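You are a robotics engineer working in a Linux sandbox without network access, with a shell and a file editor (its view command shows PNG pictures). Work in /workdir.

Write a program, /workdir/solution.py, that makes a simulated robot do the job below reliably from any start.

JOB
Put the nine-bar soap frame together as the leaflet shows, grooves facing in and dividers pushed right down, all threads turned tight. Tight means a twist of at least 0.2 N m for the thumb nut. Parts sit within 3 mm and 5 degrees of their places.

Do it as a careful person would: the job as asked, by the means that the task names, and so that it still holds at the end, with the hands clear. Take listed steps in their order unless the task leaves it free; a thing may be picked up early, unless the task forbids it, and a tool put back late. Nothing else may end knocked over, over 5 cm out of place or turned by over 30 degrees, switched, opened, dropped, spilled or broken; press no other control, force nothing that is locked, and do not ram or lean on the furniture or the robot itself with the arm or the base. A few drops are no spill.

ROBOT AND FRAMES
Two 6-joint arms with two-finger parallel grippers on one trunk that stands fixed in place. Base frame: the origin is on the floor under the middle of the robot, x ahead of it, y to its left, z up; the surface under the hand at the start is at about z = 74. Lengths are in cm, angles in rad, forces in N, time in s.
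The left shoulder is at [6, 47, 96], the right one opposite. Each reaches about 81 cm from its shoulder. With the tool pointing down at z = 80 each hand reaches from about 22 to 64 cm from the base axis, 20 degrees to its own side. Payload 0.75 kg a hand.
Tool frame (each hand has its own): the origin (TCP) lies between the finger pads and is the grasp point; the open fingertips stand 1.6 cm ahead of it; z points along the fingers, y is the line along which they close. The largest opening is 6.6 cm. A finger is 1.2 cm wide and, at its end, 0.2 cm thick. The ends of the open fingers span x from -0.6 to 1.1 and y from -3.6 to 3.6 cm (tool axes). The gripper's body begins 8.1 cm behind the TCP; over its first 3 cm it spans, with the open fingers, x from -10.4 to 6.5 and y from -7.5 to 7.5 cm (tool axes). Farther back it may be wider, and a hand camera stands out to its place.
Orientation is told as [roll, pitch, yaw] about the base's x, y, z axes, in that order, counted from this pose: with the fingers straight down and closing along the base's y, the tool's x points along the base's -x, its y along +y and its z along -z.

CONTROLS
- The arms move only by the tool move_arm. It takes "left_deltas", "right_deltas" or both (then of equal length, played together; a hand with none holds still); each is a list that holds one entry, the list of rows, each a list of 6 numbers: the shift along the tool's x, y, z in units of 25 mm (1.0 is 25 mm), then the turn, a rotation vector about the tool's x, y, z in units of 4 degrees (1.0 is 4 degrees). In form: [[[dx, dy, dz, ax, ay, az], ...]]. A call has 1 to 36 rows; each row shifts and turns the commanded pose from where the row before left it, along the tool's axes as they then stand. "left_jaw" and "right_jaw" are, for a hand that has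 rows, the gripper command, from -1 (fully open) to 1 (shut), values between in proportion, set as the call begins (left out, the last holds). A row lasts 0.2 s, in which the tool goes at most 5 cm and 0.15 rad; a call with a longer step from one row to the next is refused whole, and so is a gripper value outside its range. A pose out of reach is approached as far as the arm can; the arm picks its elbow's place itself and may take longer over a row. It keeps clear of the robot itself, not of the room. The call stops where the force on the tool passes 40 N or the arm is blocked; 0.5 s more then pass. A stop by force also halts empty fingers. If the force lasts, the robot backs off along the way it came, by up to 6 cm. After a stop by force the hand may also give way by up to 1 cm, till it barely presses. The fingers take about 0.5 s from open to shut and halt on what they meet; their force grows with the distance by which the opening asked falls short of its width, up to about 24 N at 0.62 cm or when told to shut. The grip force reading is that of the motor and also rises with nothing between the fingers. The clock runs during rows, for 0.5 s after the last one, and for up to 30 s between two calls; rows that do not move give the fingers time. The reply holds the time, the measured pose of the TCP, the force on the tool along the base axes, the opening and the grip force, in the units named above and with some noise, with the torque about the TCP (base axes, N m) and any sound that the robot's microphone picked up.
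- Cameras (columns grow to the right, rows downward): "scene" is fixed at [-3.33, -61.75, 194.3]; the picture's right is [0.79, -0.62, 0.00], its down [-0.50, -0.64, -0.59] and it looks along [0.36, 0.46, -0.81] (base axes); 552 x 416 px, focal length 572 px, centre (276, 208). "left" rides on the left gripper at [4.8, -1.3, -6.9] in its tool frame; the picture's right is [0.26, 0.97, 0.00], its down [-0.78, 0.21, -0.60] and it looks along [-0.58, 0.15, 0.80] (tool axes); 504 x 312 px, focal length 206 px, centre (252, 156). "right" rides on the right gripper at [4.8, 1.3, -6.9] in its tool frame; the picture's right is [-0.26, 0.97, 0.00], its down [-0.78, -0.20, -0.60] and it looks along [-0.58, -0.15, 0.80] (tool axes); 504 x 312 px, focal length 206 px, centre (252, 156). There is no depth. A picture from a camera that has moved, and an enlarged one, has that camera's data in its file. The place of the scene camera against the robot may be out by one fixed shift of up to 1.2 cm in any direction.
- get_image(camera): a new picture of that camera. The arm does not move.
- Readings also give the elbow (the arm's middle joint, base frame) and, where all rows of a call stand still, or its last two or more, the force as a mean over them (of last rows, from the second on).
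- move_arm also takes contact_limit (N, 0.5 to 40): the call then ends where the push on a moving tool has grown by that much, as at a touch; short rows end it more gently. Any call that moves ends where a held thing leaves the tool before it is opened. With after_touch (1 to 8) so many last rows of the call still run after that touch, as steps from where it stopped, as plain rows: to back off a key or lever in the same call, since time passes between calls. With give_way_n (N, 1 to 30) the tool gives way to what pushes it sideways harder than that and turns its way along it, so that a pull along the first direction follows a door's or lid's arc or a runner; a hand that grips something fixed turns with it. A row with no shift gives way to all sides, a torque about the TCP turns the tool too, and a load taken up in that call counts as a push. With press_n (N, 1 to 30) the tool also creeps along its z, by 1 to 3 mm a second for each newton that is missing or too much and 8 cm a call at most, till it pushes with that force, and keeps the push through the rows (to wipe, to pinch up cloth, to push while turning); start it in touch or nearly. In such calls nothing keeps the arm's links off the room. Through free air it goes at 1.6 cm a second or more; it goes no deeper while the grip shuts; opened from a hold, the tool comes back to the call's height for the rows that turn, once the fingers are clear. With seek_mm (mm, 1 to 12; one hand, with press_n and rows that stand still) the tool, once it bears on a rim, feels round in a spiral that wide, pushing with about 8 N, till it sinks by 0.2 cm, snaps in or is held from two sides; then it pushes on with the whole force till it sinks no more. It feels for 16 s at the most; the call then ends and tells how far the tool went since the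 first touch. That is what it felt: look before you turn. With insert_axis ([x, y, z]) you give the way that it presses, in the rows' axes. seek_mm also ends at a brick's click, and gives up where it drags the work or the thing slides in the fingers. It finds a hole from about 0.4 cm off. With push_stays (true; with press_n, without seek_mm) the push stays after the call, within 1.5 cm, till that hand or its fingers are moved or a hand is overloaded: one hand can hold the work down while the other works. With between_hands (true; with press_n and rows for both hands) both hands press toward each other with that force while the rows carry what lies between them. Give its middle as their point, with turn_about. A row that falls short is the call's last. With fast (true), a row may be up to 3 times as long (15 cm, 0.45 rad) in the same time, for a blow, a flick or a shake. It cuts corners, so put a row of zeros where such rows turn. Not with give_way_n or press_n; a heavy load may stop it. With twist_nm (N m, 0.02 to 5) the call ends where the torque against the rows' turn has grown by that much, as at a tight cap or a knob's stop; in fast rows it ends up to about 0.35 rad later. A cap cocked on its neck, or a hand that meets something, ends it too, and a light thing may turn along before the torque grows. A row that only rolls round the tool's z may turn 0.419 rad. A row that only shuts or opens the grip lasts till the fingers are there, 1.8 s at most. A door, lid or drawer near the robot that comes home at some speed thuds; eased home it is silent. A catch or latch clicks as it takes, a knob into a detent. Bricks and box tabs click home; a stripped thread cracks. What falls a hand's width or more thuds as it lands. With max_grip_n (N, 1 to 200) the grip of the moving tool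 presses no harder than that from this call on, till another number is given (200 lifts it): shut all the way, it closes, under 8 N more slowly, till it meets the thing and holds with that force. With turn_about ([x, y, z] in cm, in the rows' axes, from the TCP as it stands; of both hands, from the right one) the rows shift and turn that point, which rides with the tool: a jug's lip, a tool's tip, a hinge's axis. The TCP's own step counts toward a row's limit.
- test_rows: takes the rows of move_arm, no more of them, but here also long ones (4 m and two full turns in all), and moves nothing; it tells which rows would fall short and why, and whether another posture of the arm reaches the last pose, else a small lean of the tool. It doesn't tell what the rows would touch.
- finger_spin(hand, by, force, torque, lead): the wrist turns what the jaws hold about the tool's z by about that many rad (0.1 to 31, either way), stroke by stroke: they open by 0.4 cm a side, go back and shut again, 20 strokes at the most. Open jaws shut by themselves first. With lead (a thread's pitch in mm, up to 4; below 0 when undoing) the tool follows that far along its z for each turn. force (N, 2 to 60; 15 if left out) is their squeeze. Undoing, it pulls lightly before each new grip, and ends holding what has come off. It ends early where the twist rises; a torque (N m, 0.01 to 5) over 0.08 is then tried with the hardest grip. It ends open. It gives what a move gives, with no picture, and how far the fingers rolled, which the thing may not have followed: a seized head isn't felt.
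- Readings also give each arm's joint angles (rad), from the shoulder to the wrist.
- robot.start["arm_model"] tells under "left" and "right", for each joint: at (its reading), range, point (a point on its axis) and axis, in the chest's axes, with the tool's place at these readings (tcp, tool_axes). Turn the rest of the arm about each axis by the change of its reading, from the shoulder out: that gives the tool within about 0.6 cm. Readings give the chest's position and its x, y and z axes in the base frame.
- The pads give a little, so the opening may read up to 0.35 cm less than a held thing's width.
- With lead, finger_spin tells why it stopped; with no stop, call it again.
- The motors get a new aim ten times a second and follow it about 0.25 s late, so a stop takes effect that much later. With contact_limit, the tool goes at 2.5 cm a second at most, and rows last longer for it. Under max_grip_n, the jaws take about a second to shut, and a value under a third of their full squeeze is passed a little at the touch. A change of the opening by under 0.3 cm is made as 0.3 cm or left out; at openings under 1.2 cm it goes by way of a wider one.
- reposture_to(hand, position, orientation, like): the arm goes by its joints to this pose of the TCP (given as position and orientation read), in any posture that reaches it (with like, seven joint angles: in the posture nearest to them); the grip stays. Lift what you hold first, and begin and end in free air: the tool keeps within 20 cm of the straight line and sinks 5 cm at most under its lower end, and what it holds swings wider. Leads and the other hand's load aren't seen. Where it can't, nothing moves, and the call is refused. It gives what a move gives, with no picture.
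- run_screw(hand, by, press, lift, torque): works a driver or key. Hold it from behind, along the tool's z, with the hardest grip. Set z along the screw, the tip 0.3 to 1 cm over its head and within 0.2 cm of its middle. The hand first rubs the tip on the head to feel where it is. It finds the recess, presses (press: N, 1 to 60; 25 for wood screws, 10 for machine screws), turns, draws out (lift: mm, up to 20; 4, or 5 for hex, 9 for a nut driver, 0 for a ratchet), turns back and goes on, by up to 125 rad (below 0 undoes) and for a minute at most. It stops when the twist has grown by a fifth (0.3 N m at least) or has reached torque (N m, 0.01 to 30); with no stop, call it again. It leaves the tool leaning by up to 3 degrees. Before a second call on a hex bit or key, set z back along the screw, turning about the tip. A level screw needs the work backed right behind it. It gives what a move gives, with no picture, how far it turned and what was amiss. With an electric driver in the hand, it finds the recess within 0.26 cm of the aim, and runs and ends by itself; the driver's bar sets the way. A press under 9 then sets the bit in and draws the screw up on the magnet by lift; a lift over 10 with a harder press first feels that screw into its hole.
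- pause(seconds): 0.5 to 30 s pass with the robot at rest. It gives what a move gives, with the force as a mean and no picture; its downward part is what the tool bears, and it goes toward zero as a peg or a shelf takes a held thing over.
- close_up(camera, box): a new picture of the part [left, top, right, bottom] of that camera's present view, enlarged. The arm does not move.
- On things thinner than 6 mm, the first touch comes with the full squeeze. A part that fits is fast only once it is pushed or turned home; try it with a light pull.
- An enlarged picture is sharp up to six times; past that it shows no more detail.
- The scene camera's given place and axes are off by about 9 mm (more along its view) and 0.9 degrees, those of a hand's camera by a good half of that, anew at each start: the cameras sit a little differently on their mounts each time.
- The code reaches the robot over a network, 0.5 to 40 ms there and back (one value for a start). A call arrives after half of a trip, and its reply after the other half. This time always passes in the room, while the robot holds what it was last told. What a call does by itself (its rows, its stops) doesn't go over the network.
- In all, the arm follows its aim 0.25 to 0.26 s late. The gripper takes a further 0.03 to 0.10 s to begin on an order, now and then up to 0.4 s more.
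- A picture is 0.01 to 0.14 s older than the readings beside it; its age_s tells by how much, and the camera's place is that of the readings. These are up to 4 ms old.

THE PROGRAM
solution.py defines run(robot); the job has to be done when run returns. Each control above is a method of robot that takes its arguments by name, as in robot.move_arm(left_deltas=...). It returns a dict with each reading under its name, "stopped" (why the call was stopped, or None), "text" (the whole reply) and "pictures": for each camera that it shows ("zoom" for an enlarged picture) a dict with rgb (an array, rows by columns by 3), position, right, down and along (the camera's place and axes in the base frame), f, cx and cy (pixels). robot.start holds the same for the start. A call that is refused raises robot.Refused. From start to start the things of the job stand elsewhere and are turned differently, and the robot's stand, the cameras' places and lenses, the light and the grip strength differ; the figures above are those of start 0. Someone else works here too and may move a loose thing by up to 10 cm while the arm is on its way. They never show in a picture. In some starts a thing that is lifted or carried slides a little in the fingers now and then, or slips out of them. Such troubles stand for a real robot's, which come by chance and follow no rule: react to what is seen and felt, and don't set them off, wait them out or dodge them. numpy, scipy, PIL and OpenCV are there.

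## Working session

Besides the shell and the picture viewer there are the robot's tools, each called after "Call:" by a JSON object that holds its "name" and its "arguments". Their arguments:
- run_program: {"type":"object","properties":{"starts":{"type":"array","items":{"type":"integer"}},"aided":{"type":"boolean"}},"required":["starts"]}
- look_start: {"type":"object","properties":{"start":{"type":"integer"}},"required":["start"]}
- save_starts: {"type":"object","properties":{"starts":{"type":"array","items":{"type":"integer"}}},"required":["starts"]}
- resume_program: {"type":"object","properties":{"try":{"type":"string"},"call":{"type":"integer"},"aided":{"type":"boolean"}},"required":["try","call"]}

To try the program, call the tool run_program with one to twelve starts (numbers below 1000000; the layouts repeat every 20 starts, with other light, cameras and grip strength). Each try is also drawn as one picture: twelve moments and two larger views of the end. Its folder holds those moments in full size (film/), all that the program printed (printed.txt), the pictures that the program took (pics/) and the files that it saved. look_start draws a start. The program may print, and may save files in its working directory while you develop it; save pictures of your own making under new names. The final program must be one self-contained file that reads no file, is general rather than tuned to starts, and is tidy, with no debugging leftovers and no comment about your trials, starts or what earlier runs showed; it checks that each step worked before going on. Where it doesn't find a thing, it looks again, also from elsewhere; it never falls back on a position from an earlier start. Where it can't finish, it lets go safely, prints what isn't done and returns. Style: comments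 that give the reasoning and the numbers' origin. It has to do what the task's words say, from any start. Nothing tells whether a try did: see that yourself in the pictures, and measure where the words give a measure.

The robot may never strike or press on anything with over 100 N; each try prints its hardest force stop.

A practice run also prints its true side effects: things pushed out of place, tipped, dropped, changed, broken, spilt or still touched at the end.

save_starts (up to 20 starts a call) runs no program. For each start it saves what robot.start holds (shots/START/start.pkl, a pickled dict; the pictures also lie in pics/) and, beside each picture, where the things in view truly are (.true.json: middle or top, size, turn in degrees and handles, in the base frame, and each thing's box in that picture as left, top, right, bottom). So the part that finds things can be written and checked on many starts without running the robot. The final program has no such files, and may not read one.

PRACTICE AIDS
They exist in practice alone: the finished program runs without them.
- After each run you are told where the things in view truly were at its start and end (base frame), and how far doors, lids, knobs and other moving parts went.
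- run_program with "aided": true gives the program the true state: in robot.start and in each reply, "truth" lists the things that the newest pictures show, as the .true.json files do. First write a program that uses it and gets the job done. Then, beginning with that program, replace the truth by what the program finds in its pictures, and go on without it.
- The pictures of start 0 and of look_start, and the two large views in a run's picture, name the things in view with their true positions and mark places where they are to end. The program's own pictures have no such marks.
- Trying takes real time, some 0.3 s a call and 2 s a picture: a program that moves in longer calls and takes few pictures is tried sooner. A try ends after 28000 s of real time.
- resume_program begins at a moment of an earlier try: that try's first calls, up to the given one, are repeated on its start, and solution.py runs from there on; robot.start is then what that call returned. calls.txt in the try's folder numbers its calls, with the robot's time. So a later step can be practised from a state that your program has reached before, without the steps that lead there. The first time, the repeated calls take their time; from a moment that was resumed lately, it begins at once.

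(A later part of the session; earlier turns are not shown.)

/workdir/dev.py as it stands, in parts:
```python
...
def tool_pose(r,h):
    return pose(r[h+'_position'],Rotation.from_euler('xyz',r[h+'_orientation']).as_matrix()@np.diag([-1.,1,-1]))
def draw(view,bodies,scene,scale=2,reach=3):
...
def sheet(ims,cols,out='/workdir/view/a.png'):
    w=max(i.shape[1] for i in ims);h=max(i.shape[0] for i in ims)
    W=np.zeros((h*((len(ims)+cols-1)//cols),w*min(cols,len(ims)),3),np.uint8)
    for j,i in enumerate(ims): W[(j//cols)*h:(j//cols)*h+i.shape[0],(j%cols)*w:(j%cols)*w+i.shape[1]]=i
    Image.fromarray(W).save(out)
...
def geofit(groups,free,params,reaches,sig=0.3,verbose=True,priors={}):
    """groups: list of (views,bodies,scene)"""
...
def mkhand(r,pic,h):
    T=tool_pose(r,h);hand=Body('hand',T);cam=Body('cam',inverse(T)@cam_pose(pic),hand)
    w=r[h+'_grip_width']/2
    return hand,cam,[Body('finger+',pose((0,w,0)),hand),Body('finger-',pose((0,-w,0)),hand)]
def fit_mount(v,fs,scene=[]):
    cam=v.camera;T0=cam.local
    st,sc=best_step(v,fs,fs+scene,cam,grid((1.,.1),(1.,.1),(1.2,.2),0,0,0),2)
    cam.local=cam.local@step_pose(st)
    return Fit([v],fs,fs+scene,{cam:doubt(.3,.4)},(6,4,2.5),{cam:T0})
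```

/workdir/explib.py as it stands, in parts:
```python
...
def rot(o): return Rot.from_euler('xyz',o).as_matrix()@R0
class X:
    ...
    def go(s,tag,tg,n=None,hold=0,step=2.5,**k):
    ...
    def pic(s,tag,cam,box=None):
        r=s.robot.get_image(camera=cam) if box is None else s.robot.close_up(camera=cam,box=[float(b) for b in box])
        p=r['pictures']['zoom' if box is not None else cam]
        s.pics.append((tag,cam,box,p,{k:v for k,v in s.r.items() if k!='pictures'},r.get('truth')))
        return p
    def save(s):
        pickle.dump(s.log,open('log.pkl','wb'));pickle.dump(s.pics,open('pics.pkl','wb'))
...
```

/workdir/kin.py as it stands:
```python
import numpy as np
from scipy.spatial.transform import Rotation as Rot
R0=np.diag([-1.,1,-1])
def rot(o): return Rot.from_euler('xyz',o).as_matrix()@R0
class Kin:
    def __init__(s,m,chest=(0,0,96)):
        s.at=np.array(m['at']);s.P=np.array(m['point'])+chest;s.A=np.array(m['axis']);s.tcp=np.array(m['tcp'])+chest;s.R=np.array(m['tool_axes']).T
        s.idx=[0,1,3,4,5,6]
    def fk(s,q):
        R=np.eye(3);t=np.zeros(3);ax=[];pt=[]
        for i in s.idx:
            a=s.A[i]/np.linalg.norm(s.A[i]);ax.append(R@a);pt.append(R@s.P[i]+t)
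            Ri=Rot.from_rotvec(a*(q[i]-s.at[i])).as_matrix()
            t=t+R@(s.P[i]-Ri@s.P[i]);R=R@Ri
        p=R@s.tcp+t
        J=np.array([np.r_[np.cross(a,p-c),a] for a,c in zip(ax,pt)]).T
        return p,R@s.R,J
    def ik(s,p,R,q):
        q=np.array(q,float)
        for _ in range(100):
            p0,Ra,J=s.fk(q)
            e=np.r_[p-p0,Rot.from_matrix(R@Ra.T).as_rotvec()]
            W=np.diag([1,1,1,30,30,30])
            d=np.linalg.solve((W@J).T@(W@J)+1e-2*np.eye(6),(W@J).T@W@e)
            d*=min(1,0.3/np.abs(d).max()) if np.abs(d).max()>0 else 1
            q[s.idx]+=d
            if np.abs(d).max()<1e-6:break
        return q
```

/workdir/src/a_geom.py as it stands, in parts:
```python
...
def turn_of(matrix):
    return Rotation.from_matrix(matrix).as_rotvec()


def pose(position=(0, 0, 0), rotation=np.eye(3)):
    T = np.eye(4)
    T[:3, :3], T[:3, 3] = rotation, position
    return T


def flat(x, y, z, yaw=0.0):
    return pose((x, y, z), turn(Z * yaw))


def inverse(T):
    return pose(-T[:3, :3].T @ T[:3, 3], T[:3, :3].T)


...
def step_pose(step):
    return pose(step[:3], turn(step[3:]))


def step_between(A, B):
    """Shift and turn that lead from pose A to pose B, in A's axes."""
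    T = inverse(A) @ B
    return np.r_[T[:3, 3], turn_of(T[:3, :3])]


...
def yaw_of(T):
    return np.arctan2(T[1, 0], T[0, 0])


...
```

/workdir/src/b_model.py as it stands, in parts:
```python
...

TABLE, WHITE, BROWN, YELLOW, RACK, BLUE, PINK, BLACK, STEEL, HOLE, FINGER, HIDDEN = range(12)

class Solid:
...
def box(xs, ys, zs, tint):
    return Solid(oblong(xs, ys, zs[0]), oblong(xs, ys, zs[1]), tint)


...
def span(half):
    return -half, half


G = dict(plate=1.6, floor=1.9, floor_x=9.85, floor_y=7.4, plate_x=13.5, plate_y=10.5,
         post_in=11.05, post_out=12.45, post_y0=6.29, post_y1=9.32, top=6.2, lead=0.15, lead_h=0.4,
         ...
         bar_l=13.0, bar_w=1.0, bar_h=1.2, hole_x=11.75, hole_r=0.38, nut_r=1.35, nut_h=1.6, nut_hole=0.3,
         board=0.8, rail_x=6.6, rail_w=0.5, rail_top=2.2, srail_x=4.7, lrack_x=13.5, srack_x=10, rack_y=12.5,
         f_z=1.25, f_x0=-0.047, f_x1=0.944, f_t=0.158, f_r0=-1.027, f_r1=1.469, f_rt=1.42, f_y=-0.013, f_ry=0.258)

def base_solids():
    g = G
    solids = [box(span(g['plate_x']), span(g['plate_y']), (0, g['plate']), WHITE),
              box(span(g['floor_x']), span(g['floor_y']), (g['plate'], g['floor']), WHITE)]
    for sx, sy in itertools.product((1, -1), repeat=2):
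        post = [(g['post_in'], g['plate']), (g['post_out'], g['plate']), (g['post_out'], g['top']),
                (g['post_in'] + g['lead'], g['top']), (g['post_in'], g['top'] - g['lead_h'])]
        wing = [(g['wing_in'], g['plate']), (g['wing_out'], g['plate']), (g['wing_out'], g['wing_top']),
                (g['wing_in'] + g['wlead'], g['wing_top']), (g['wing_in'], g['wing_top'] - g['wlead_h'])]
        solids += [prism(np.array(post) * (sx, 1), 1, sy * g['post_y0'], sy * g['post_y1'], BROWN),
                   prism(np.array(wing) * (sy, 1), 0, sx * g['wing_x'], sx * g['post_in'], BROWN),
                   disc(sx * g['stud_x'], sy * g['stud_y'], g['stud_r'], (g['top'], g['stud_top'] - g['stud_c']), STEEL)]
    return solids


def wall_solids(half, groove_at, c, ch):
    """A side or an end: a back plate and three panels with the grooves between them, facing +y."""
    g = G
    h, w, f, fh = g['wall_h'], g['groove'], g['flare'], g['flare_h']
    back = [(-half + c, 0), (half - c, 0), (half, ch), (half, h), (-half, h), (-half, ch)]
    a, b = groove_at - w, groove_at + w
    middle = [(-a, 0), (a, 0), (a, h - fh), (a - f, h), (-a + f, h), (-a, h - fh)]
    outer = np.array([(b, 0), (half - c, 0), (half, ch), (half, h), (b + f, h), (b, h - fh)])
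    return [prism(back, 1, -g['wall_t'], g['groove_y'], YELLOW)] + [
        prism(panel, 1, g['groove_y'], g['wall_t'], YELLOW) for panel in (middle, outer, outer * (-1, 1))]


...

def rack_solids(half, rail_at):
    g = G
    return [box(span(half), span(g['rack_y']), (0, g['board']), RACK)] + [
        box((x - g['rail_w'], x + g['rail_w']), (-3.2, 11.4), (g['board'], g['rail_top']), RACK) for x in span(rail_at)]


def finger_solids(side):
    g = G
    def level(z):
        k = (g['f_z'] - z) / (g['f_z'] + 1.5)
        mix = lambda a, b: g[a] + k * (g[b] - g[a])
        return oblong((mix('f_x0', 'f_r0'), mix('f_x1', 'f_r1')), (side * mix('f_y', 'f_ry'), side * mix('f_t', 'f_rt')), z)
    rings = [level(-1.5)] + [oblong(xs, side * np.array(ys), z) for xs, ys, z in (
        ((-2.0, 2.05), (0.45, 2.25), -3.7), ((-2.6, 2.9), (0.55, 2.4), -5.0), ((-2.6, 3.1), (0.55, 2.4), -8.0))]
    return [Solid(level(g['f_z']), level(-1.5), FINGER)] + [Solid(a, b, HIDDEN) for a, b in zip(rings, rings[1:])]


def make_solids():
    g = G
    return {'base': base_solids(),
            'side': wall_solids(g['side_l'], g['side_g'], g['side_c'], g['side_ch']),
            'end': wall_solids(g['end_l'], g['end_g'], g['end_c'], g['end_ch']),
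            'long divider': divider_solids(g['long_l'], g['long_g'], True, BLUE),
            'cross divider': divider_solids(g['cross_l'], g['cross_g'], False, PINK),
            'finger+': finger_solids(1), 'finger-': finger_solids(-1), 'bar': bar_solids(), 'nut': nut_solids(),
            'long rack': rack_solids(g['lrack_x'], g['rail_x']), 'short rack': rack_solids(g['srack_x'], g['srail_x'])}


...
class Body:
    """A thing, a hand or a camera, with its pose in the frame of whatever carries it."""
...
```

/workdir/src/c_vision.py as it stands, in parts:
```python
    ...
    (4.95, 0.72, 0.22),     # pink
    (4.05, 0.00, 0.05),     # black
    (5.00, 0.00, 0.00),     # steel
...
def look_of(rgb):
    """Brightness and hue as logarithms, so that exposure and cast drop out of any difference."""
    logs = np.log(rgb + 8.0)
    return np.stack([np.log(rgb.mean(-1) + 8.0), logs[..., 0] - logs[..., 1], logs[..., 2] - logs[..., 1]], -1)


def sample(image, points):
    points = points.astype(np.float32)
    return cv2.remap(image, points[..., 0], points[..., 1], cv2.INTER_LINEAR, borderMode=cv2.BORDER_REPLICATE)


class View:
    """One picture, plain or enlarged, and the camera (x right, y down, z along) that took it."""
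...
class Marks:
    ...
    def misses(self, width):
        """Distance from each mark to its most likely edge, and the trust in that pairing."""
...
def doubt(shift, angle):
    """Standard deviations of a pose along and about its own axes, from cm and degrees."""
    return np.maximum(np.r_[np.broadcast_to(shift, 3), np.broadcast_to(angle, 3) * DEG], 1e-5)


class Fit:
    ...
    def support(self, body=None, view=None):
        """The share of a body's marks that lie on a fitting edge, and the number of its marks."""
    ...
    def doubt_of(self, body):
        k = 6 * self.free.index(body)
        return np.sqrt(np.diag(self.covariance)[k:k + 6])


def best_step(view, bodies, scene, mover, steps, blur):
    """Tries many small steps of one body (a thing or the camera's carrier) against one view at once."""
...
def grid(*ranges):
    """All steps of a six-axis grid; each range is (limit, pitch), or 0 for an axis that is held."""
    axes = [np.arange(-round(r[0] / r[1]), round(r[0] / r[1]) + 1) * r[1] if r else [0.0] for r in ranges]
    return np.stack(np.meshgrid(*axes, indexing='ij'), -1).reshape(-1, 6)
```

View /workdir/view/a.png

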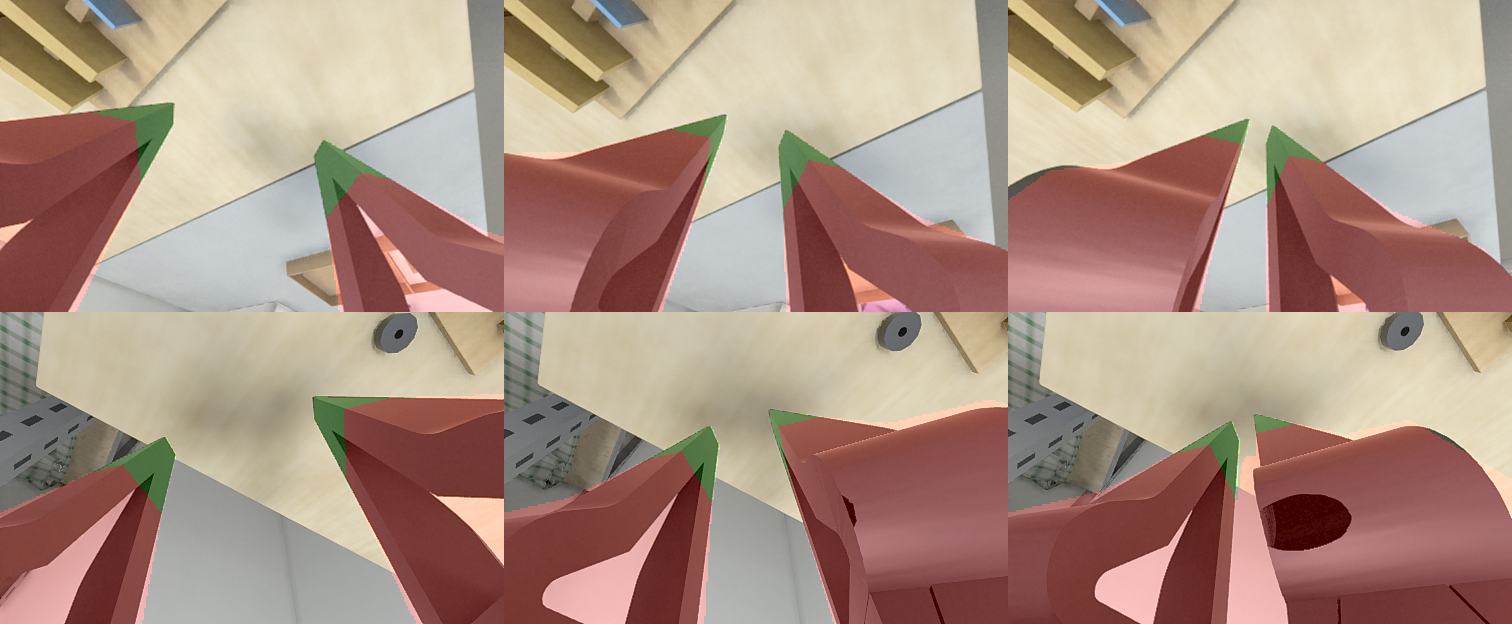

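```bash
cd /workdir; python3 - <<'E'
s=open('src/b_model.py').read()
a=s.index('def rack_solids');b=s.index('def finger_solids')
s=s[:a]+'''def rack_solids(half, rail_at, for_bars):
    g = G
    solids = [box(span(half), span(g['rack_y']), (0, g['board']), RACK)]
    for x in span(rail_at):
        solids.append(box((x - g['rail_w'], x + g['rail_w']), (g['rail_y0'], g['rail_y1']), (g['board'], g['rail_top']), RACK))
    for x in span(g['brail_x']) if for_bars else ():
        solids.append(box((x - g['brail_w'], x + g['brail_w']), (g['brail_y0'], g['brail_y1']), (g['board'], 1.6), RACK))
    return solids


'''+s[b:]
s=s.replace("rack_solids(g['lrack_x'], g['rail_x'])","rack_solids(g['lrack_x'], g['rail_x'], True)").replace("rack_solids(g['srack_x'], g['srail_x'])","rack_solids(g['srack_x'], g['srail_x'], False)")
s=s.replace("rail_x=6.6,","rail_x=7.0, rail_y0=-3.0, rail_y1=11.0, brail_x=7.0, brail_w=0.4, brail_y0=-11.6, brail_y1=-4.6,").replace("srail_x=4.7","srail_x=5.0")
open('src/b_model.py','w').write(s)
E
cat > t5.py <<'E'
exec(open('dev.py').read())
P=pickle.load(open('runs/007_start6/pics.pkl','rb'))
base=Body('base',flat(51.2,-.5,74,-90*DEG))
LR=Body('long rack',flat(48.0,29.3,74,-86*DEG));SR=Body('short rack',flat(48.2,-27.5,74,-90*DEG))
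parts=[Body(k,flat(0,y,z,np.pi),r) for k,y,z,r in [('side',5.6,.8,LR),('side',10,.8,LR),('long divider',-2,.8,LR),('long divider',1.6,.8,LR),('bar',-6.2,1.6,LR),('end',5.6,.8,SR),('end',10,.8,SR),('cross divider',-2,.8,SR),('cross divider',1.6,.8,SR)]]
parts+=[Body('bar',flat(33.2,20.6,74,-86*DEG)),Body('nut',flat(39.7,-25.1,74.8,0)),Body('nut',flat(39.7,-29.9,74.8,0)),Body('nut',flat(37.1,-17.9,74.8,1*DEG))]
things=[base,LR,SR]+parts
groups=[];free={}
for h in('left','right'):
    mount=None
    for i in range(7):
        ps=[p for p in P if p[0]==f'v{i}' and p[1]==h]
        hand,cam,fs=mkhand(ps[0][4],ps[0][3],h);vs=[View(p[3],cam) for p in ps];T0=hand.local
        if mount is None: print('mount',fit_mount(vs[0],fs,things).support());mount=cam.local
        cam.local=mount
        s,sc=best_step(vs[0],things,things+fs,hand,grid(0,0,0,(6*DEG,.8*DEG),(6*DEG,.8*DEG),(6*DEG,1.5*DEG)),2.5)
        hand.local=hand.local@step_pose(s)
        f=Fit(vs[:1],things,things+fs,{hand:doubt(1,4)},(10,5,3),{hand:T0})
        print(h,i,np.round(sc,2),np.round(f.support(),2),step_between(T0,hand.T)*[1,1,1,57,57,57])
        groups.append((vs,things,things+fs));free[hand]=doubt(1,3)
for b in [base,LR]+parts[-4:]:free[b]=doubt((.3,.3,0),(0,0,2))
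for b in parts[:-4]:free[b]=doubt((.1,.05,0),(1,0,.3))
par='plate rail_x rail_y0 rail_y1 brail_x brail_w brail_y0 brail_y1 srail_x rail_w hole_x hole_r side_g end_g long_g cross_g nut_r nut_hole'.split()
geofit([(g[0][:1],)+g[1:] for g in groups],free,par,(8,6,5,4,3),0.3)
par+='top wing_top post_in post_out post_y0 post_y1 wing_x wing_in wing_out stud_x stud_y stud_top floor floor_x floor_y groove groove_y flare flare_h end_c end_ch side_c side_ch slot slot_h sflare sflare_h div_c div_ch end_l cross_l long_l side_l wall_t div_t bar_w'.split()
ms=geofit([(g[0][1:],)+g[1:] for g in groups],free,par,(8,6,4,3,3),0.1)
sheet([draw(groups[i][0][j],things,groups[i][2],1.2) for i,j in [(2,0),(5,0),(2,2),(12,0),(12,2),(9,5)]],3)
# appearance statistics
import collections
D=collections.defaultdict(list)
for m in ms:
    miss,tr=m.misses(2.);ok=(np.abs(miss)<1.5)
    a=look_of(sample(m.view.rgb,(m.origin-2.5*m.normal)[None]))[0];b=look_of(sample(m.view.rgb,(m.origin+2.5*m.normal)[None]))[0]
    for t,d,e in zip(m.tints,b-a,m.contrast):
        if t[0]>t[1]:t=t[::-1];d=-d;e=-e
        if t[0]==t[1] and e[0]<0:d=-d;e=-e
        D[tuple(t)].append(np.r_[d,e])
N='TABLE WHITE BROWN YELLOW RACK BLUE PINK BLACK STEEL HOLE FINGER'.split()
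for k in sorted(D):
    A=np.array(D[k])
    if len(A)>150:print(N[k[0]],N[k[1]],len(A),'meas',np.median(A[:,:3],0).round(2),'exp',np.median(A[:,3:],0).round(2),'sd',(1.48*np.median(np.abs(A[:,:3]-A[:,3:]-np.median(A[:,:3]-A[:,3:],0)),0)).round(2))
pickle.dump(G,open('G.pkl','wb'))
E
python3 t5.py
```

```text
mount (np.float64(0.88), 50)
left 0 0.52 [  0.74 560.  ] [-0.17   0.121  0.189 -1.808 -1.143  2.47 ]
left 1 0.55 [  0.66 619.  ] [-0.133  0.09   0.222 -1.699 -1.074  2.69 ]
left 2 0.53 [  0.64 710.  ] [-0.127 -0.185  0.081 -1.015 -1.14   3.235]
left 3 0.48 [  0.65 487.  ] [ 0.014 -0.22   0.032 -0.921 -0.59   3.269]
left 4 0.58 [  0.7 705. ] [ 0.04  -0.189  0.188 -0.702  1.667  2.653]
left 5 0.54 [  0.77 701.  ] [-0.092  0.217  0.186 -0.973  1.994  2.157]
left 6 0.59 [  0.66 605.  ] [-0.151  0.145  0.237 -1.267 -1.457  2.886]
mount (np.float64(0.9090909090909091), 55)
right 0 0.55 [  0.65 429.  ] [ 0.075  0.376  0.27  -1.713 -1.308 -1.151]
right 1 0.52 [  0.64 576.  ] [ 0.004  0.32   0.252 -1.658 -1.35  -0.977]
right 2 0.54 [  0.64 558.  ] [ 0.169  0.435  0.148 -1.937 -0.962 -1.052]
right 3 0.46 [  0.57 378.  ] [-0.029  0.285  0.046 -1.668 -1.06  -1.062]
right 4 0.57 [  0.67 556.  ] [ 0.063 -0.06   0.12   0.941 -0.552 -1.105]
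right 5 0.53 [  0.7 700. ] [-0.207  0.049  0.252  1.003 -0.682 -1.134]
right 6 0.49 [  0.57 622.  ] [ 0.034  0.27   0.282 -1.638 -1.417 -1.008]
plate=1.580(0.021), rail_x=7.013(0.031), rail_y0=-3.580(0.031), rail_y1=11.000(0.300), brail_x=7.011(0.053), brail_w=0.577(0.054), brail_y0=-11.794(0.073), brail_y1=-4.505(0.146), srail_x=5.199(0.029), rail_w=0.571(0.022), hole_x=11.831(0.049), hole_r=0.375(0.033), side_g=3.239(0.107), end_g=2.541(0.109), long_g=3.357(0.019), cross_g=2.567(0.027), nut_r=1.349(0.007), nut_hole=0.322(0.015)
plate=1.626(0.010), rail_x=7.014(0.007), rail_y0=-3.561(0.007), rail_y1=11.000(0.100), brail_x=7.000(0.006), brail_w=0.569(0.006), brail_y0=-11.811(0.010), brail_y1=-4.452(0.029), srail_x=5.210(0.006), rail_w=0.563(0.005), hole_x=11.817(0.008), hole_r=0.409(0.006), side_g=3.284(0.040), end_g=2.556(0.028), long_g=3.362(0.003), cross_g=2.567(0.005), nut_r=1.357(0.001), nut_hole=0.339(0.003), top=6.190(0.009), wing_top=6.185(0.014), post_in=11.015(0.008), post_out=12.451(0.006), post_y0=6.299(0.007), post_y1=9.324(0.007), wing_x=8.666(0.012), wing_in=8.637(0.009), wing_out=9.323(0.007), stud_x=11.729(0.010), stud_y=8.016(0.009), stud_top=8.736(0.020), floor=1.863(0.012), floor_x=9.808(0.007), floor_y=7.421(0.009), groove=0.196(0.035), groove_y=0.140(0.017), flare=0.160(0.044), flare_h=0.300(0.100), end_c=0.102(0.049), end_ch=0.214(0.085), side_c=0.115(0.094), side_ch=0.238(0.067), slot=0.213(0.003), slot_h=2.047(0.013), sflare=0.182(0.019), sflare_h=0.261(0.026), div_c=0.190(0.037), div_ch=0.308(0.043), end_l=7.472(0.006), cross_l=7.869(0.005), long_l=10.256(0.005), side_l=11.015(0.007), wall_t=0.544(0.002), div_t=0.146(0.001), bar_w=0.979(0.001)
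TABLE WHITE 1034 meas [-0.29  0.    0.  ] exp [-0.35 -0.12  0.33] sd [0.13 0.02 0.02]
TABLE BROWN 1281 meas [-0.49  0.19 -0.12] exp [-0.65  0.3  -0.03] sd [0.24 0.04 0.05]
TABLE YELLOW 771 meas [-0.18  0.07 -0.31] exp [-0.25  0.07 -0.42] sd [0.08 0.04 0.07]
TABLE RACK 3512 meas [-0.03  0.09 -0.12] exp [-0.25  0.15 -0.17] sd [0.17 0.03 0.05]
TABLE PINK 188 meas [-0.13  0.6   0.34] exp [-0.25  0.6   0.55] sd [0.11 0.06 0.18]
WHITE WHITE 1481 meas [ 0.42 -0.05  0.08] exp [0.55 0.   0.  ] sd [0.12 0.05 0.08]
WHITE BROWN 944 meas [-0.85  0.27 -0.27] exp [-1.4   0.42 -0.36] sd [0.34 0.07 0.1 ]
WHITE STEEL 167 meas [-0.61  0.   -0.01] exp [-0.4  0.   0. ] sd [0.28 0.02 0.02]
BROWN BROWN 1771 meas [ 0.53 -0.04  0.14] exp [0.55 0.   0.  ] sd [0.13 0.06 0.11]
BROWN RACK 1848 meas [ 0.03 -0.1  -0.  ] exp [ 0.4  -0.15 -0.14] sd [0.55 0.04 0.07]
BROWN HOLE 247 meas [-1.38  0.09 -0.18] exp [-1.35 -0.32  0.31] sd [0.33 0.07 0.1 ]
YELLOW YELLOW 2142 meas [ 0.88 -0.1   0.19] exp [0.55 0.   0.  ] sd [0.24 0.04 0.12]
YELLOW RACK 1480 meas [ 0.1  -0.06  0.18] exp [0.55 0.08 0.25] sd [0.34 0.06 0.11]
YELLOW BLUE 431 meas [ 1.21 -0.6   0.78] exp [ 0.55 -0.57  1.08] sd [0.22 0.08 0.09]
YELLOW PINK 252 meas [1.33 0.18 0.94] exp [0.55 0.53 0.97] sd [0.12 0.07 0.08]
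RACK RACK 3430 meas [ 0.5  -0.08  0.13] exp [0.55 0.   0.  ] sd [0.32 0.06 0.1 ]
RACK BLUE 2278 meas [-0.23 -0.28  0.41] exp [-0.55 -0.65  0.83] sd [0.34 0.23 0.25]
RACK PINK 2383 meas [-0.19  0.47  0.27] exp [-0.55  0.45  0.72] sd [0.32 0.1  0.2 ]
RACK BLACK 1188 meas [-0.42 -0.12  0.26] exp [-1.45 -0.27  0.55] sd [0.63 0.16 0.22]
BLUE BLUE 1692 meas [ 0.85 -0.13  0.07] exp [0.55 0.   0.  ] sd [0.26 0.21 0.11]
PINK PINK 1247 meas [ 0.69 -0.15  0.14] exp [0.55 0.   0.  ] sd [0.28 0.08 0.11]
BLACK BLACK 360 meas [ 0.36 -0.2   0.28] exp [0.55 0.   0.  ] sd [0.34 0.03 0.04]
BLACK HOLE 239 meas [-1.22  0.2  -0.26] exp [-0.85  0.1  -0.1 ] sd [0.47 0.1  0.19]
```

View /workdir/view/a.png

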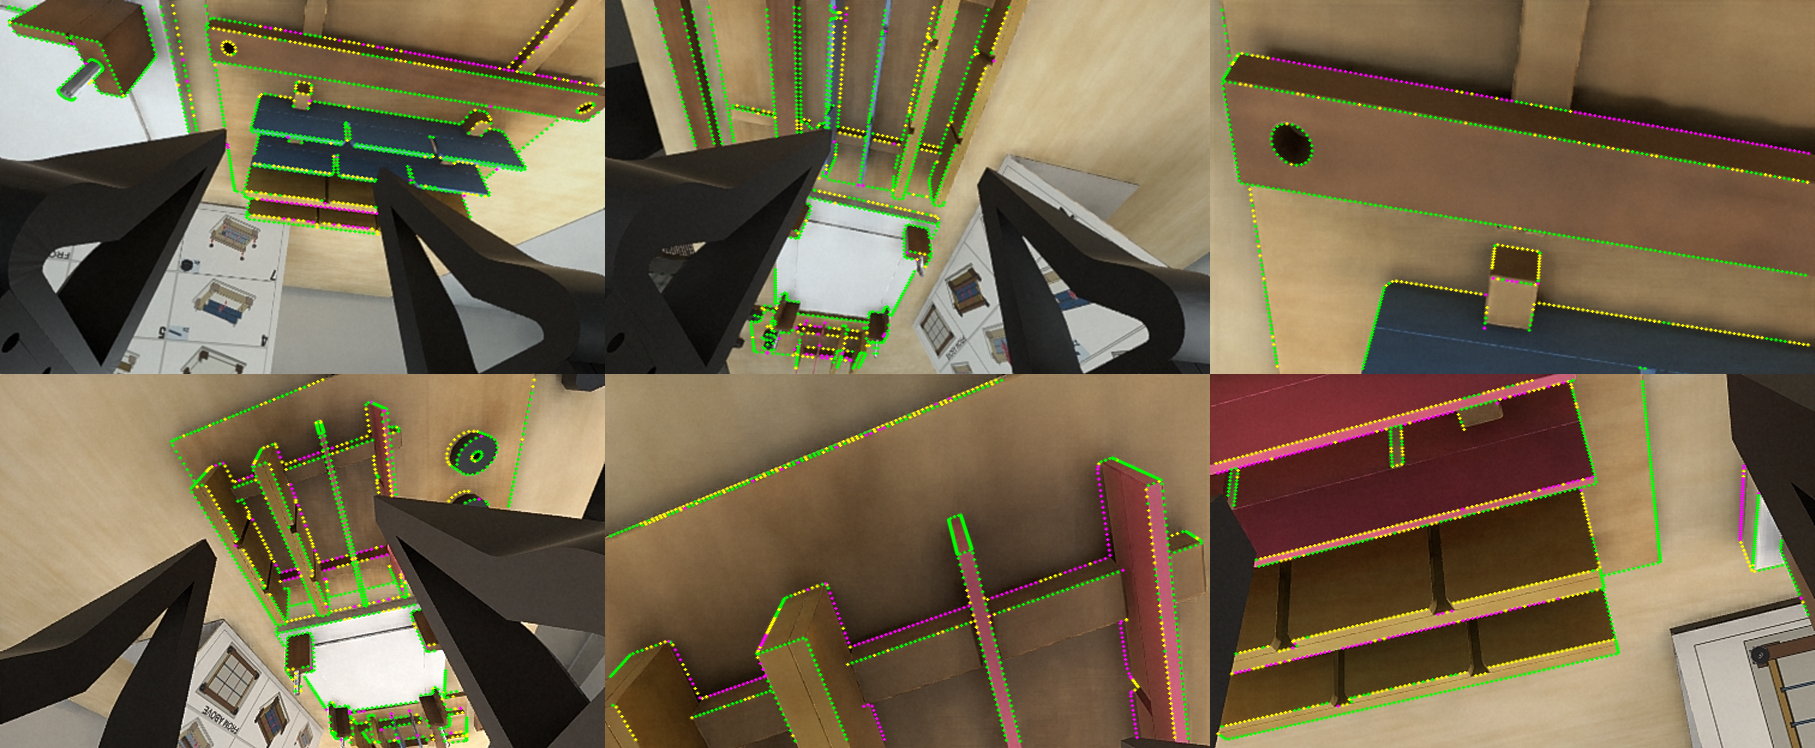

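```bash
cd /workdir; python3 - <<'E'
s=open('src/b_model.py').read()
a=s.index('G = dict(');b=s.index('def base_solids')
s=s[:a]+'''G = dict(plate=1.6, floor=1.88, floor_x=9.85, floor_y=7.45, plate_x=13.5, plate_y=10.5,
         post_in=11.09, post_out=12.5, post_y0=6.31, post_y1=9.35, top=6.2, lead=0.15, lead_h=0.4,
         wing_x=8.7, wing_in=8.67, wing_out=9.35, wing_top=6.2, wlead=0.15, wlead_h=0.4,
         stud_x=11.8, stud_y=8.05, stud_r=0.3, stud_top=8.8, stud_c=0.05,
         side_l=11.0, side_g=3.35, end_l=7.45, end_g=2.55, wall_t=0.55, wall_h=4.6, groove=0.21, groove_y=0.15,
         flare=0.16, flare_h=0.3, end_c=0.12, end_ch=0.25, side_c=0.12, side_ch=0.25,
         long_l=10.25, long_g=3.35, cross_l=7.85, cross_g=2.55, div_t=0.15, div_h=4.2, slot=0.21, slot_h=2.05,
         sflare=0.17, sflare_h=0.28, div_c=0.19, div_ch=0.3,
         bar_l=13.0, bar_w=1.0, bar_h=1.2, hole_x=11.8, hole_r=0.4, nut_r=1.35, nut_h=1.6, nut_hole=0.33,
         board=0.8, rail_x=7.0, rail_y0=-3.55, rail_y1=10.5, brail_x=7.0, brail_w=0.58, brail_y0=-11.8, brail_y1=-4.45,
         rail_w=0.58, rail_top=2.2, srail_x=5.2, lrack_x=13.5, srack_x=10, rack_y=12.5,
         f_z=1.25, f_x0=-0.047, f_x1=0.944, f_t=0.158, f_r0=-1.027, f_r1=1.469, f_rt=1.42, f_y=-0.013, f_ry=0.258)


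'''+s[b:]
s=s.replace("TABLE, WHITE, BROWN, YELLOW, RACK, BLUE, PINK, BLACK, STEEL, HOLE, FINGER, HIDDEN = range(12)","TABLE, WHITE, BROWN, YELLOW, RACK, BLUE, PINK, GROOVE, BLACK, STEEL, HOLE, FINGER, HIDDEN = range(13)")
s=s.replace("for panel in (middle, outer, outer * (-1, 1))]","for panel in (middle, outer, outer * (-1, 1))] + [\n        box((k * a, k * b), (g['groove_y'], g['wall_t'] - 0.002), (0.002, h - fh), GROOVE) for k in (1, -1)]")
open('src/b_model.py','w').write(s)
s=open('src/c_vision.py').read()
s=s.replace("    (4.05, 0.00, 0.05),     # black","    (4.20, 0.20, -0.60),    # groove\n    (4.05, 0.00, 0.05),     # black")
open('src/c_vision.py','w').write(s)
E
cat > exp.py <<'E'
def run(robot):
    x=X(robot);rng=np.random.default_rng(1)
    c=np.mean([t['centre'] for t in robot.start['truth']['things'] if t['name']=='frame base'],0) if isinstance(robot.start['truth'],dict) else None
    if c is None: c=np.mean([t['centre'] for t in robot.start['truth'] if t['name']=='frame base'],0)
    for it in range(14):
        tg={}
        for h,sg in(('left',1),('right',-1)):
            while True:
                p=np.array([c[0]+rng.uniform(-16,4),c[1]+sg*rng.uniform(15,34),rng.uniform(86,92)])
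                R=rot([rng.uniform(-.25,.25),rng.uniform(-.25,.25),rng.uniform(-1.7,1.7)])
                if 30<np.linalg.norm(p-20*R[:,2]-[6,47*sg,96])<57:break
            tg[h]=(p,R)
        x.go('big',tg,hold=1)
        for j in range(3):
            if j:x.go('small',{h:(x.cmd[h][0]+0.6*rng.normal(size=3),Rot.from_rotvec(0.02*rng.normal(size=3)).as_matrix()@x.cmd[h][1]) for h in x.cmd},hold=1)
            for h in x.cmd: x.pic(f'v{it}_{j}',h)
    x.save()
E
cat explib.py exp.py > solution.py
```

```text
(no output)
```

Call:
{"name": "run_program", "arguments": {"starts": [10,13], "aided": true}}

```text
start 10: the program ran to its end; ended at 79 s after 126 calls; force stops 0; side effects: none; picture: runs/010_start10/film.png
truly, at the start (base frame, cm): frame base middle [51.5, 3.9, 78.4], turned -82.0 degrees; frame side middle [49.5, 35.7, 77.1], turned -94.0 degrees; frame side middle [53.9, 35.4, 77.1], turned -94.0 degrees; frame end middle [48.8, -22.5, 77.1], turned -90.0 degrees; frame end middle [53.2, -22.5, 77.1], turned -90.0 degrees; long divider middle [41.9, 36.3, 76.9], turned -94.0 degrees; long divider middle [45.5, 36.0, 76.9], turned -94.0 degrees; cross divider middle [41.2, -22.5, 76.9], turned -90.0 degrees; cross divider middle [44.8, -22.5, 76.9], turned -90.0 degrees; clamp bar middle [37.7, 36.6, 76.2], turned -94.0 degrees; clamp bar middle [33.7, 36.9, 76.2], turned -94.0 degrees; thumb nut middle [31.2, 17.4, 74.8], turned -177.0 degrees; thumb nut middle [34.7, -20.1, 75.6], turned 90.0 degrees; thumb nut middle [34.7, -24.9, 75.6], turned 90.0 degrees; thumb nut middle [40.4, -34.0, 74.8], turned 116.0 degrees; long parts rack middle [43.9, 36.1, 75.1], turned -94.0 degrees
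truly, at the end (base frame, cm): frame base middle [51.5, 3.9, 78.4], turned -82.0 degrees; frame side middle [49.5, 35.7, 77.1], turned -94.0 degrees; frame side middle [53.9, 35.4, 77.1], turned -94.0 degrees; frame end middle [48.8, -22.5, 77.1], turned -90.0 degrees; frame end middle [53.2, -22.5, 77.1], turned -90.0 degrees; long divider middle [41.9, 36.3, 76.9], turned -94.0 degrees; long divider middle [45.5, 36.0, 76.9], turned -94.0 degrees; cross divider middle [41.2, -22.5, 76.9], turned -90.0 degrees; cross divider middle [44.8, -22.5, 76.9], turned -90.0 degrees; clamp bar middle [37.7, 36.6, 76.2], turned -94.0 degrees; clamp bar middle [33.7, 36.9, 76.2], turned -94.0 degrees; thumb nut middle [31.2, 17.4, 74.8], turned -177.0 degrees; thumb nut middle [40.4, -34.0, 74.8], turned 116.0 degrees; short parts rack middle [43.2, -22.5, 75.1], turned -90.0 degrees; long parts rack middle [43.9, 36.1, 75.1], turned -94.0 degrees; frame leaflet middle [78.3, -5.4, 87.3], turned -90.0 degrees

start 13: the program ran to its end; ended at 75 s after 126 calls; force stops 0; side effects: none; picture: runs/010_start13/film.png
truly, at the start (base frame, cm): frame base middle [46.0, -0.5, 78.4], turned -97.0 degrees; frame side middle [42.7, 31.7, 77.1], turned -91.0 degrees; frame side middle [47.1, 31.7, 77.1], turned -91.0 degrees; frame end middle [43.8, -27.5, 77.1], turned -90.0 degrees; frame end middle [48.2, -27.5, 77.1], turned -90.0 degrees; long divider middle [35.1, 31.9, 76.9], turned -91.0 degrees; long divider middle [38.7, 31.8, 76.9], turned -91.0 degrees; cross divider middle [36.2, -27.5, 76.9], turned -90.0 degrees; cross divider middle [39.8, -27.5, 76.9], turned -90.0 degrees; clamp bar middle [30.9, 31.9, 76.2], turned -91.0 degrees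; clamp bar middle [26.9, 32.0, 76.2], turned -91.0 degrees; thumb nut middle [42.9, -40.9, 74.8], turned -67.0 degrees; thumb nut middle [29.7, -25.1, 75.6], turned 90.0 degrees; thumb nut middle [29.7, -29.9, 75.6], turned 90.0 degrees; thumb nut middle [27.3, -4.0, 74.8], turned -165.0 degrees; short parts rack middle [38.2, -27.5, 75.1], turned -90.0 degrees
truly, at the end (base frame, cm): frame base middle [46.0, -0.5, 78.4], turned -97.0 degrees; frame side middle [42.7, 31.7, 77.1], turned -91.0 degrees; frame side middle [47.1, 31.7, 77.1], turned -91.0 degrees; frame end middle [43.8, -27.5, 77.1], turned -90.0 degrees; frame end middle [48.2, -27.5, 77.1], turned -90.0 degrees; long divider middle [35.1, 31.9, 76.9], turned -91.0 degrees; long divider middle [38.7, 31.8, 76.9], turned -91.0 degrees; cross divider middle [36.2, -27.5, 76.9], turned -90.0 degrees; cross divider middle [39.8, -27.5, 76.9], turned -90.0 degrees; clamp bar middle [30.9, 31.9, 76.2], turned -91.0 degrees; clamp bar middle [26.9, 32.0, 76.2], turned -91.0 degrees; thumb nut middle [42.9, -40.9, 74.8], turned -67.0 degrees; thumb nut middle [29.7, -25.1, 75.6], turned 90.0 degrees; thumb nut middle [29.7, -29.9, 75.6], turned 90.0 degrees; long parts rack middle [37.1, 31.8, 75.1], turned -91.0 degrees; short parts rack middle [38.2, -27.5, 75.1], turned -90.0 degrees
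```

```bash
cd /workdir; cat >> dev.py <<'E'
def truth_world(start):
    seen={}
    for c in ['scene','left','right']:
        for t in json.load(open(f'/workdir/shots/{start%20}/pics/000_{c}.true.json'))['things']: seen[(t['name'],tuple(t['centre']))]=t
    K={'frame base':'base','frame side':'side','frame end':'end','long divider':'long divider','cross divider':'cross divider','clamp bar':'bar','thumb nut':'nut'}
    out=[]
    for t in seen.values():
        if t['name'] in K and t['tilt'] in(0,180):
            c=t['centre'];k=K[t['name']]
            out.append(Body(k,flat(c[0],c[1],c[2]-t['size'][2]/2,t['yaw']*DEG+(np.pi if k in('side','end') else 0))))
    for rk,k in(('long rack','long divider'),('short rack','cross divider')):
        ds=[b for b in out if b.kind==k];m=np.mean([b.at for b in ds],0);yaw=yaw_of(ds[0].T)
        r=Body(rk,flat(m[0],m[1],74,yaw)@pose((0,.2,0)));out.append(r)
    return out
E
cat > t6.py <<'E'
exec(open('dev.py').read())
from kin import Kin
res={}
for st in (10,13):
    P=pickle.load(open(f'runs/010_start{st}/pics.pkl','rb'))
    things=truth_world(st);groups=[];free={};recs=[];pri={}
    for h in('left','right'):
        mount=None
        ps=[p for p in P if p[1]==h]
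        hs=[mkhand(p[4],p[3],h) for p in ps]
        ms=[]
        for p,(hand,cam,fs) in list(zip(ps,hs))[::6]:
            f=fit_mount(View(p[3],cam),fs);ms.append((f.support()[0],cam.local))
        mount=max(ms,key=lambda m:m[0])[1]
        for p,(hand,cam,fs) in zip(ps,hs):
            cam.local=mount;v=View(p[3],cam);T0=hand.local
            s,sc=best_step(v,things,things+fs,hand,grid(0,0,0,(6*DEG,1*DEG),(6*DEG,1*DEG),(6*DEG,2*DEG)),3)
            hand.local=hand.local@step_pose(s)
            f=Fit([v],things,things+fs,{hand:doubt(.5,4)},(10,5,3),{hand:T0})
            if f.support()[0]>.45 and f.support()[1]>200:
                groups.append(([v],things,things+fs));free[hand]=doubt(1,4);pri[hand]=T0;recs.append((h,p[0],p[4],hand,T0,f.doubt_of(hand)))
    for b in things: free[b]=doubt((.05,.05,0),(0,0,.4))
    geofit(groups,free,[],(4,3,2.5),priors=pri,verbose=False)
    res[st]=[(h,tag,np.array(r[h+'_joint angles']),T0,hand.T,sd) for h,tag,r,hand,T0,sd in recs]
    print(st,len(recs))
pickle.dump(res,open('armerr.pkl','wb'))
E
time python3 t6.py; cat > t7.py <<'E'
exec(open('dev.py').read())
from kin import Kin
res=pickle.load(open('armerr.pkl','rb'))
for st,R in res.items():
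  for h in('left','right'):
    k=Kin(pickle.load(open(f'shots/{st}/start.pkl','rb'))['arm_model'][h])
    A=[];b=[];S=[]
    for hh,tag,q,T0,T,sd in R:
        if hh!=h:continue
        e=np.r_[T[:3,3]-T0[:3,3],turn_of(T[:3,:3]@T0[:3,:3].T)]
        if st==10 and h=='left' and int(tag[1:-2])<5: print(tag,e*[1,1,1,57,57,57],sd*[1,1,1,57,57,57])
        J=k.fk(q)[2];Rm=T0[:3,:3];tool=np.kron(np.eye(2),Rm)
        reach=np.hypot(T0[0,3]-6,abs(T0[1,3])-47)/50
        A.append(np.c_[J,tool,np.eye(6)[:,:3],J[:,1]*reach,J[:,2]*reach]);b.append(e)
    A=np.array(A);b=np.array(b);w=1/np.r_[[.05]*3,[.15*DEG]*3]
    for name,cols in [('joints',list(range(6))+[12,13,14]),('j+tool',list(range(15))),('all',list(range(17)))]:
        M=(A[:,:,cols]*w[:,None]).reshape(-1,len(cols));pr=1/np.r_[[.03]*6,[.3]*3,[.03]*3,[.3]*3,.03,.03][cols]
        x=np.linalg.solve(M.T@M+np.diag(pr**2),M.T@(b*w).ravel())
        r=b-A[:,:,cols]@x
        print(st,h,name,'rms',r.std(0)*[1,1,1,57,57,57],(x*np.r_[[57]*6,1,1,1,57,57,57,1,1,1,57,57][cols]).round(2) if name!='all' else '')
E
python3 t7.py
```

```text
10 81
13 83
v0_0 [ 0.224 -0.224 -0.087  0.967 -1.121 -4.513] [0.045 0.053 0.03  0.189 0.277 0.108]
v0_1 [ 0.195 -0.237 -0.102  0.819 -1.202 -4.533] [0.042 0.053 0.032 0.194 0.265 0.116]
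v0_2 [ 0.208 -0.181 -0.123  0.691 -0.874 -4.541] [0.04  0.05  0.029 0.189 0.264 0.109]
v1_0 [ 0.085 -0.159 -0.259  0.57  -1.221 -4.278] [0.029 0.028 0.021 0.107 0.089 0.062]
v1_1 [ 0.091 -0.139 -0.24   0.537 -1.356 -4.241] [0.03  0.029 0.021 0.108 0.09  0.063]
v1_2 [ 0.087 -0.134 -0.25   0.616 -1.34  -4.33 ] [0.03  0.029 0.021 0.109 0.091 0.063]
v2_0 [ 0.164 -0.054 -0.287  0.955 -1.28  -4.113] [0.048 0.027 0.04  0.117 0.184 0.106]
v2_1 [ 0.115 -0.044 -0.27   0.959 -1.34  -3.977] [0.047 0.027 0.041 0.117 0.19  0.109]
v2_2 [ 0.158 -0.045 -0.264  0.976 -1.274 -4.066] [0.044 0.026 0.038 0.113 0.193 0.105]
v3_0 [ 0.101 -0.214 -0.246  0.206 -1.755 -4.207] [0.031 0.039 0.024 0.115 0.152 0.07 ]
v3_1 [ 0.078 -0.21  -0.259  0.186 -1.825 -4.257] [0.03  0.035 0.024 0.111 0.151 0.062]
v3_2 [ 0.086 -0.225 -0.251  0.127 -1.812 -4.327] [0.029 0.039 0.024 0.117 0.151 0.064]
v4_0 [ 0.022 -0.15  -0.384  0.141 -1.688 -3.644] [0.029 0.039 0.034 0.141 0.085 0.051]
v4_1 [ 0.03  -0.148 -0.382  0.014 -1.719 -3.568] [0.028 0.038 0.033 0.142 0.085 0.053]
v4_2 [ 0.024 -0.165 -0.377  0.049 -1.622 -3.612] [0.027 0.037 0.031 0.14  0.086 0.055]
10 left joints rms [0.048 0.063 0.035 0.143 0.215 0.07 ] [ 0.42  0.05 -0.06 -1.63 -1.25 -2.92 -0.42 -0.12 -0.23]
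10 left j+tool rms [0.034 0.021 0.034 0.079 0.119 0.05 ] [ 0.52  0.15  0.08 -1.73 -1.43 -1.37 -0.05 -0.01  0.21  0.23 -0.11  1.42 -0.4  -0.09  0.11]
10 left all rms [0.029 0.022 0.034 0.082 0.116 0.053] 
10 right joints rms [0.044 0.077 0.057 0.369 0.225 0.117] [-0.23  0.06 -0.    0.95 -0.05  2.87  0.11 -0.22 -0.04]
10 right j+tool rms [0.034 0.064 0.058 0.167 0.11  0.107] [-0.36  0.16  0.2   1.2  -0.2   1.48 -0.03 -0.    0.25  0.1  -0.48  1.19  0.14 -0.15  0.39]
10 right all rms [0.033 0.061 0.055 0.173 0.104 0.11 ] 
13 left joints rms [0.062 0.07  0.037 0.126 0.357 0.052] [ 1.42  0.    0.38 -4.6  -0.74 -0.78  0.03 -0.4  -0.15]
13 left j+tool rms [0.031 0.018 0.028 0.055 0.114 0.046] [ 1.36  0.28  0.17 -4.47 -0.97 -0.47 -0.07 -0.03  0.29 -0.39 -0.12  0.43 -0.13 -0.3   0.25]
13 left all rms [0.027 0.016 0.029 0.057 0.118 0.044] 
13 right joints rms [0.054 0.072 0.034 0.129 0.157 0.072] [ 0.64  0.34 -0.71 -1.6  -1.67  1.26 -0.78 -0.03 -0.32]
13 right j+tool rms [0.033 0.027 0.031 0.096 0.101 0.068] [ 0.56  0.35 -0.44 -1.71 -1.91  0.5  -0.08  0.    0.21 -0.21  0.04  0.73 -0.81  0.08  0.01]
13 right all rms [0.029 0.026 0.031 0.097 0.102 0.061] 
real	1m47.936s
user	2m27.345s
sys	0m2.729s
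```

```bash
cd /workdir
sed -i 's/f_z=1.25, f_x0=-0.047, f_x1=0.944, f_t=0.158, f_r0=-1.027, f_r1=1.469,/f_z=1.52, f_x0=-0.11, f_x1=0.88, f_t=0.158, f_r0=-1.09, f_r1=1.41,/' src/b_model.py
python3 - <<'E'
s=open('/workdir/src/b_model.py').read()
s=s.replace("(g['f_z'] + 1.5)","2.75").replace("level(-1.5)","level(-1.23)").replace("((-2.0, 2.05), (0.45, 2.25), -3.7), ((-2.6, 2.9), (0.55, 2.4), -5.0), ((-2.6, 3.1), (0.55, 2.4), -8.0))","((-2.05, 2.0), (0.45, 2.25), -3.45), ((-2.65, 2.85), (0.55, 2.45), -4.75), ((-2.65, 3.05), (0.55, 2.45), -7.7))")
open('/workdir/src/b_model.py','w').write(s)
E
cat > t8.py <<'E'
exec(open('dev.py').read())
from kin import Kin
import matplotlib
E
python3 -c "import matplotlib" ; cat > t8.py <<'E'
exec(open('dev.py').read())
from kin import Kin
for run,st in(('004_start2',2),('010_start10',10),('010_start13',13)):
  log=pickle.load(open(f'runs/{run}/log.pkl','rb'));S=pickle.load(open(f'shots/{st}/start.pkl','rb'))
  for h in('left','right'):
    k=Kin(S['arm_model'][h]);T0=tool_pose(S,h)
    def data(x):
        D=[];Tau=[];DQ=[];qp=None
        for tag,cmd,d in log:
            q=np.array(d[h+'_joint angles']);T=tool_pose(d,h)
            C=T0@step_pose(x)@inverse(T0)@pose(*cmd[h])
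            J=k.fk(q)[2]
            e=np.linalg.solve(J,np.r_[C[:3,3]-T[:3,3],turn_of(C[:3,:3]@T[:3,:3].T)])
            F=d.get(h+'_mean force',d[h+'_wrist_force'])
            D.append(e);Tau.append(J.T@np.r_[np.array(F)/100,d[h+'_ft_torque']])
        return np.array(D),np.array(Tau)
    from scipy.optimize import least_squares
    def res(x):
        D,Tau=data(x[:6]);return ((D-Tau*x[6:])*1000).ravel()
    r=least_squares(res,np.r_[np.zeros(6),np.full(6,.02)],max_nfev=6)
    D,Tau=data(r.x[:6])
    print(run,h,'x0',r.x[:6],'start ori',S[h+'_orientation'],'\n  1/K mrad/Nm',(r.x[6:]*1000).round(1),'resid',r.fun.reshape(-1,6).std(0).round(1),'\n  lag p5',(np.percentile(D,7,0)*1000).round(0),'p95',(np.percentile(D,93,0)*1000).round(0))
E
python3 t8.py
```

```text
004_start2 left x0 [ 0.01   0.091 -0.258  0.011  0.002 -0.   ] start ori [0.01, 0.007, -0.001] 
  1/K mrad/Nm [ -1.3   0.9  -4.2   2.1   1.  -20.8] resid [ 3.5 11.6  3.6  4.3  5.1  5.3] 
  lag p5 [ -6. -19. -12.  -5. -10.  -7.] p95 [ 5. 12.  9.  7.  5.  8.]
004_start2 right x0 [ 0.011  0.062 -0.05  -0.009  0.009 -0.002] start ori [-0.01, 0.007, 0.002] 
  1/K mrad/Nm [ -2.7  -2.   -3.8   1.    2.  -32.1] resid [ 2.6 12.6  3.9  5.4  4.8  6.1] 
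  lag p5 [ -4. -18. -11.  -7. -10.  -9.] p95 [ 4. 18.  8.  8.  4.  9.]
010_start10 left x0 [-0.063 -0.058  0.062  0.005  0.003 -0.002] start ori [0.009, 0.007, -0.002] 
  1/K mrad/Nm [ -3.4   4.8  -4.2  -4.9   2.  -78.6] resid [ 2.7 15.2  3.8  3.9  5.6  5.1] 
  lag p5 [ -3. -23. -16.  -7. -10.  -7.] p95 [ 4. 17.  9.  5.  9.  9.]
010_start10 right x0 [-0.107  0.046  0.115 -0.004  0.016  0.   ] start ori [-0.011, 0.005, 0.0] 
  1/K mrad/Nm [ -1.   11.3  -2.9  -9.    2.  -56.7] resid [ 2.5 13.1  3.7  3.8  3.7  4.8] 
  lag p5 [ -3. -18. -11.  -6.  -7.  -7.] p95 [ 4. 20.  8.  6.  7.  7.]
010_start13 left x0 [-0.104 -0.026  0.066  0.005  0.009 -0.003] start ori [0.009, 0.005, -0.002] 
  1/K mrad/Nm [ -2.2  -1.   -4.    7.    1.7 -66.4] resid [ 3.1 16.   4.3  5.4  5.1  4.6] 
  lag p5 [ -5. -25. -13.  -8.  -9.  -5.] p95 [ 4. 18. 11.  9.  6.  8.]
010_start13 right x0 [ 0.028  0.076 -0.139 -0.003  0.002 -0.002] start ori [-0.01, 0.007, 0.0] 
  1/K mrad/Nm [ -3.5  -2.1  -3.3 -11.3   2.  -44. ] resid [ 2.7 12.2  3.7  4.9  4.8  5.8] 
  lag p5 [ -4. -20. -10.  -8.  -9.  -7.] p95 [ 3. 12.  8.  6.  8. 10.]Traceback (most recent call last):
  File "<string>", line 1, in <module>
    import matplotlib
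ModuleNotFoundError: No module named 'matplotlib'
```

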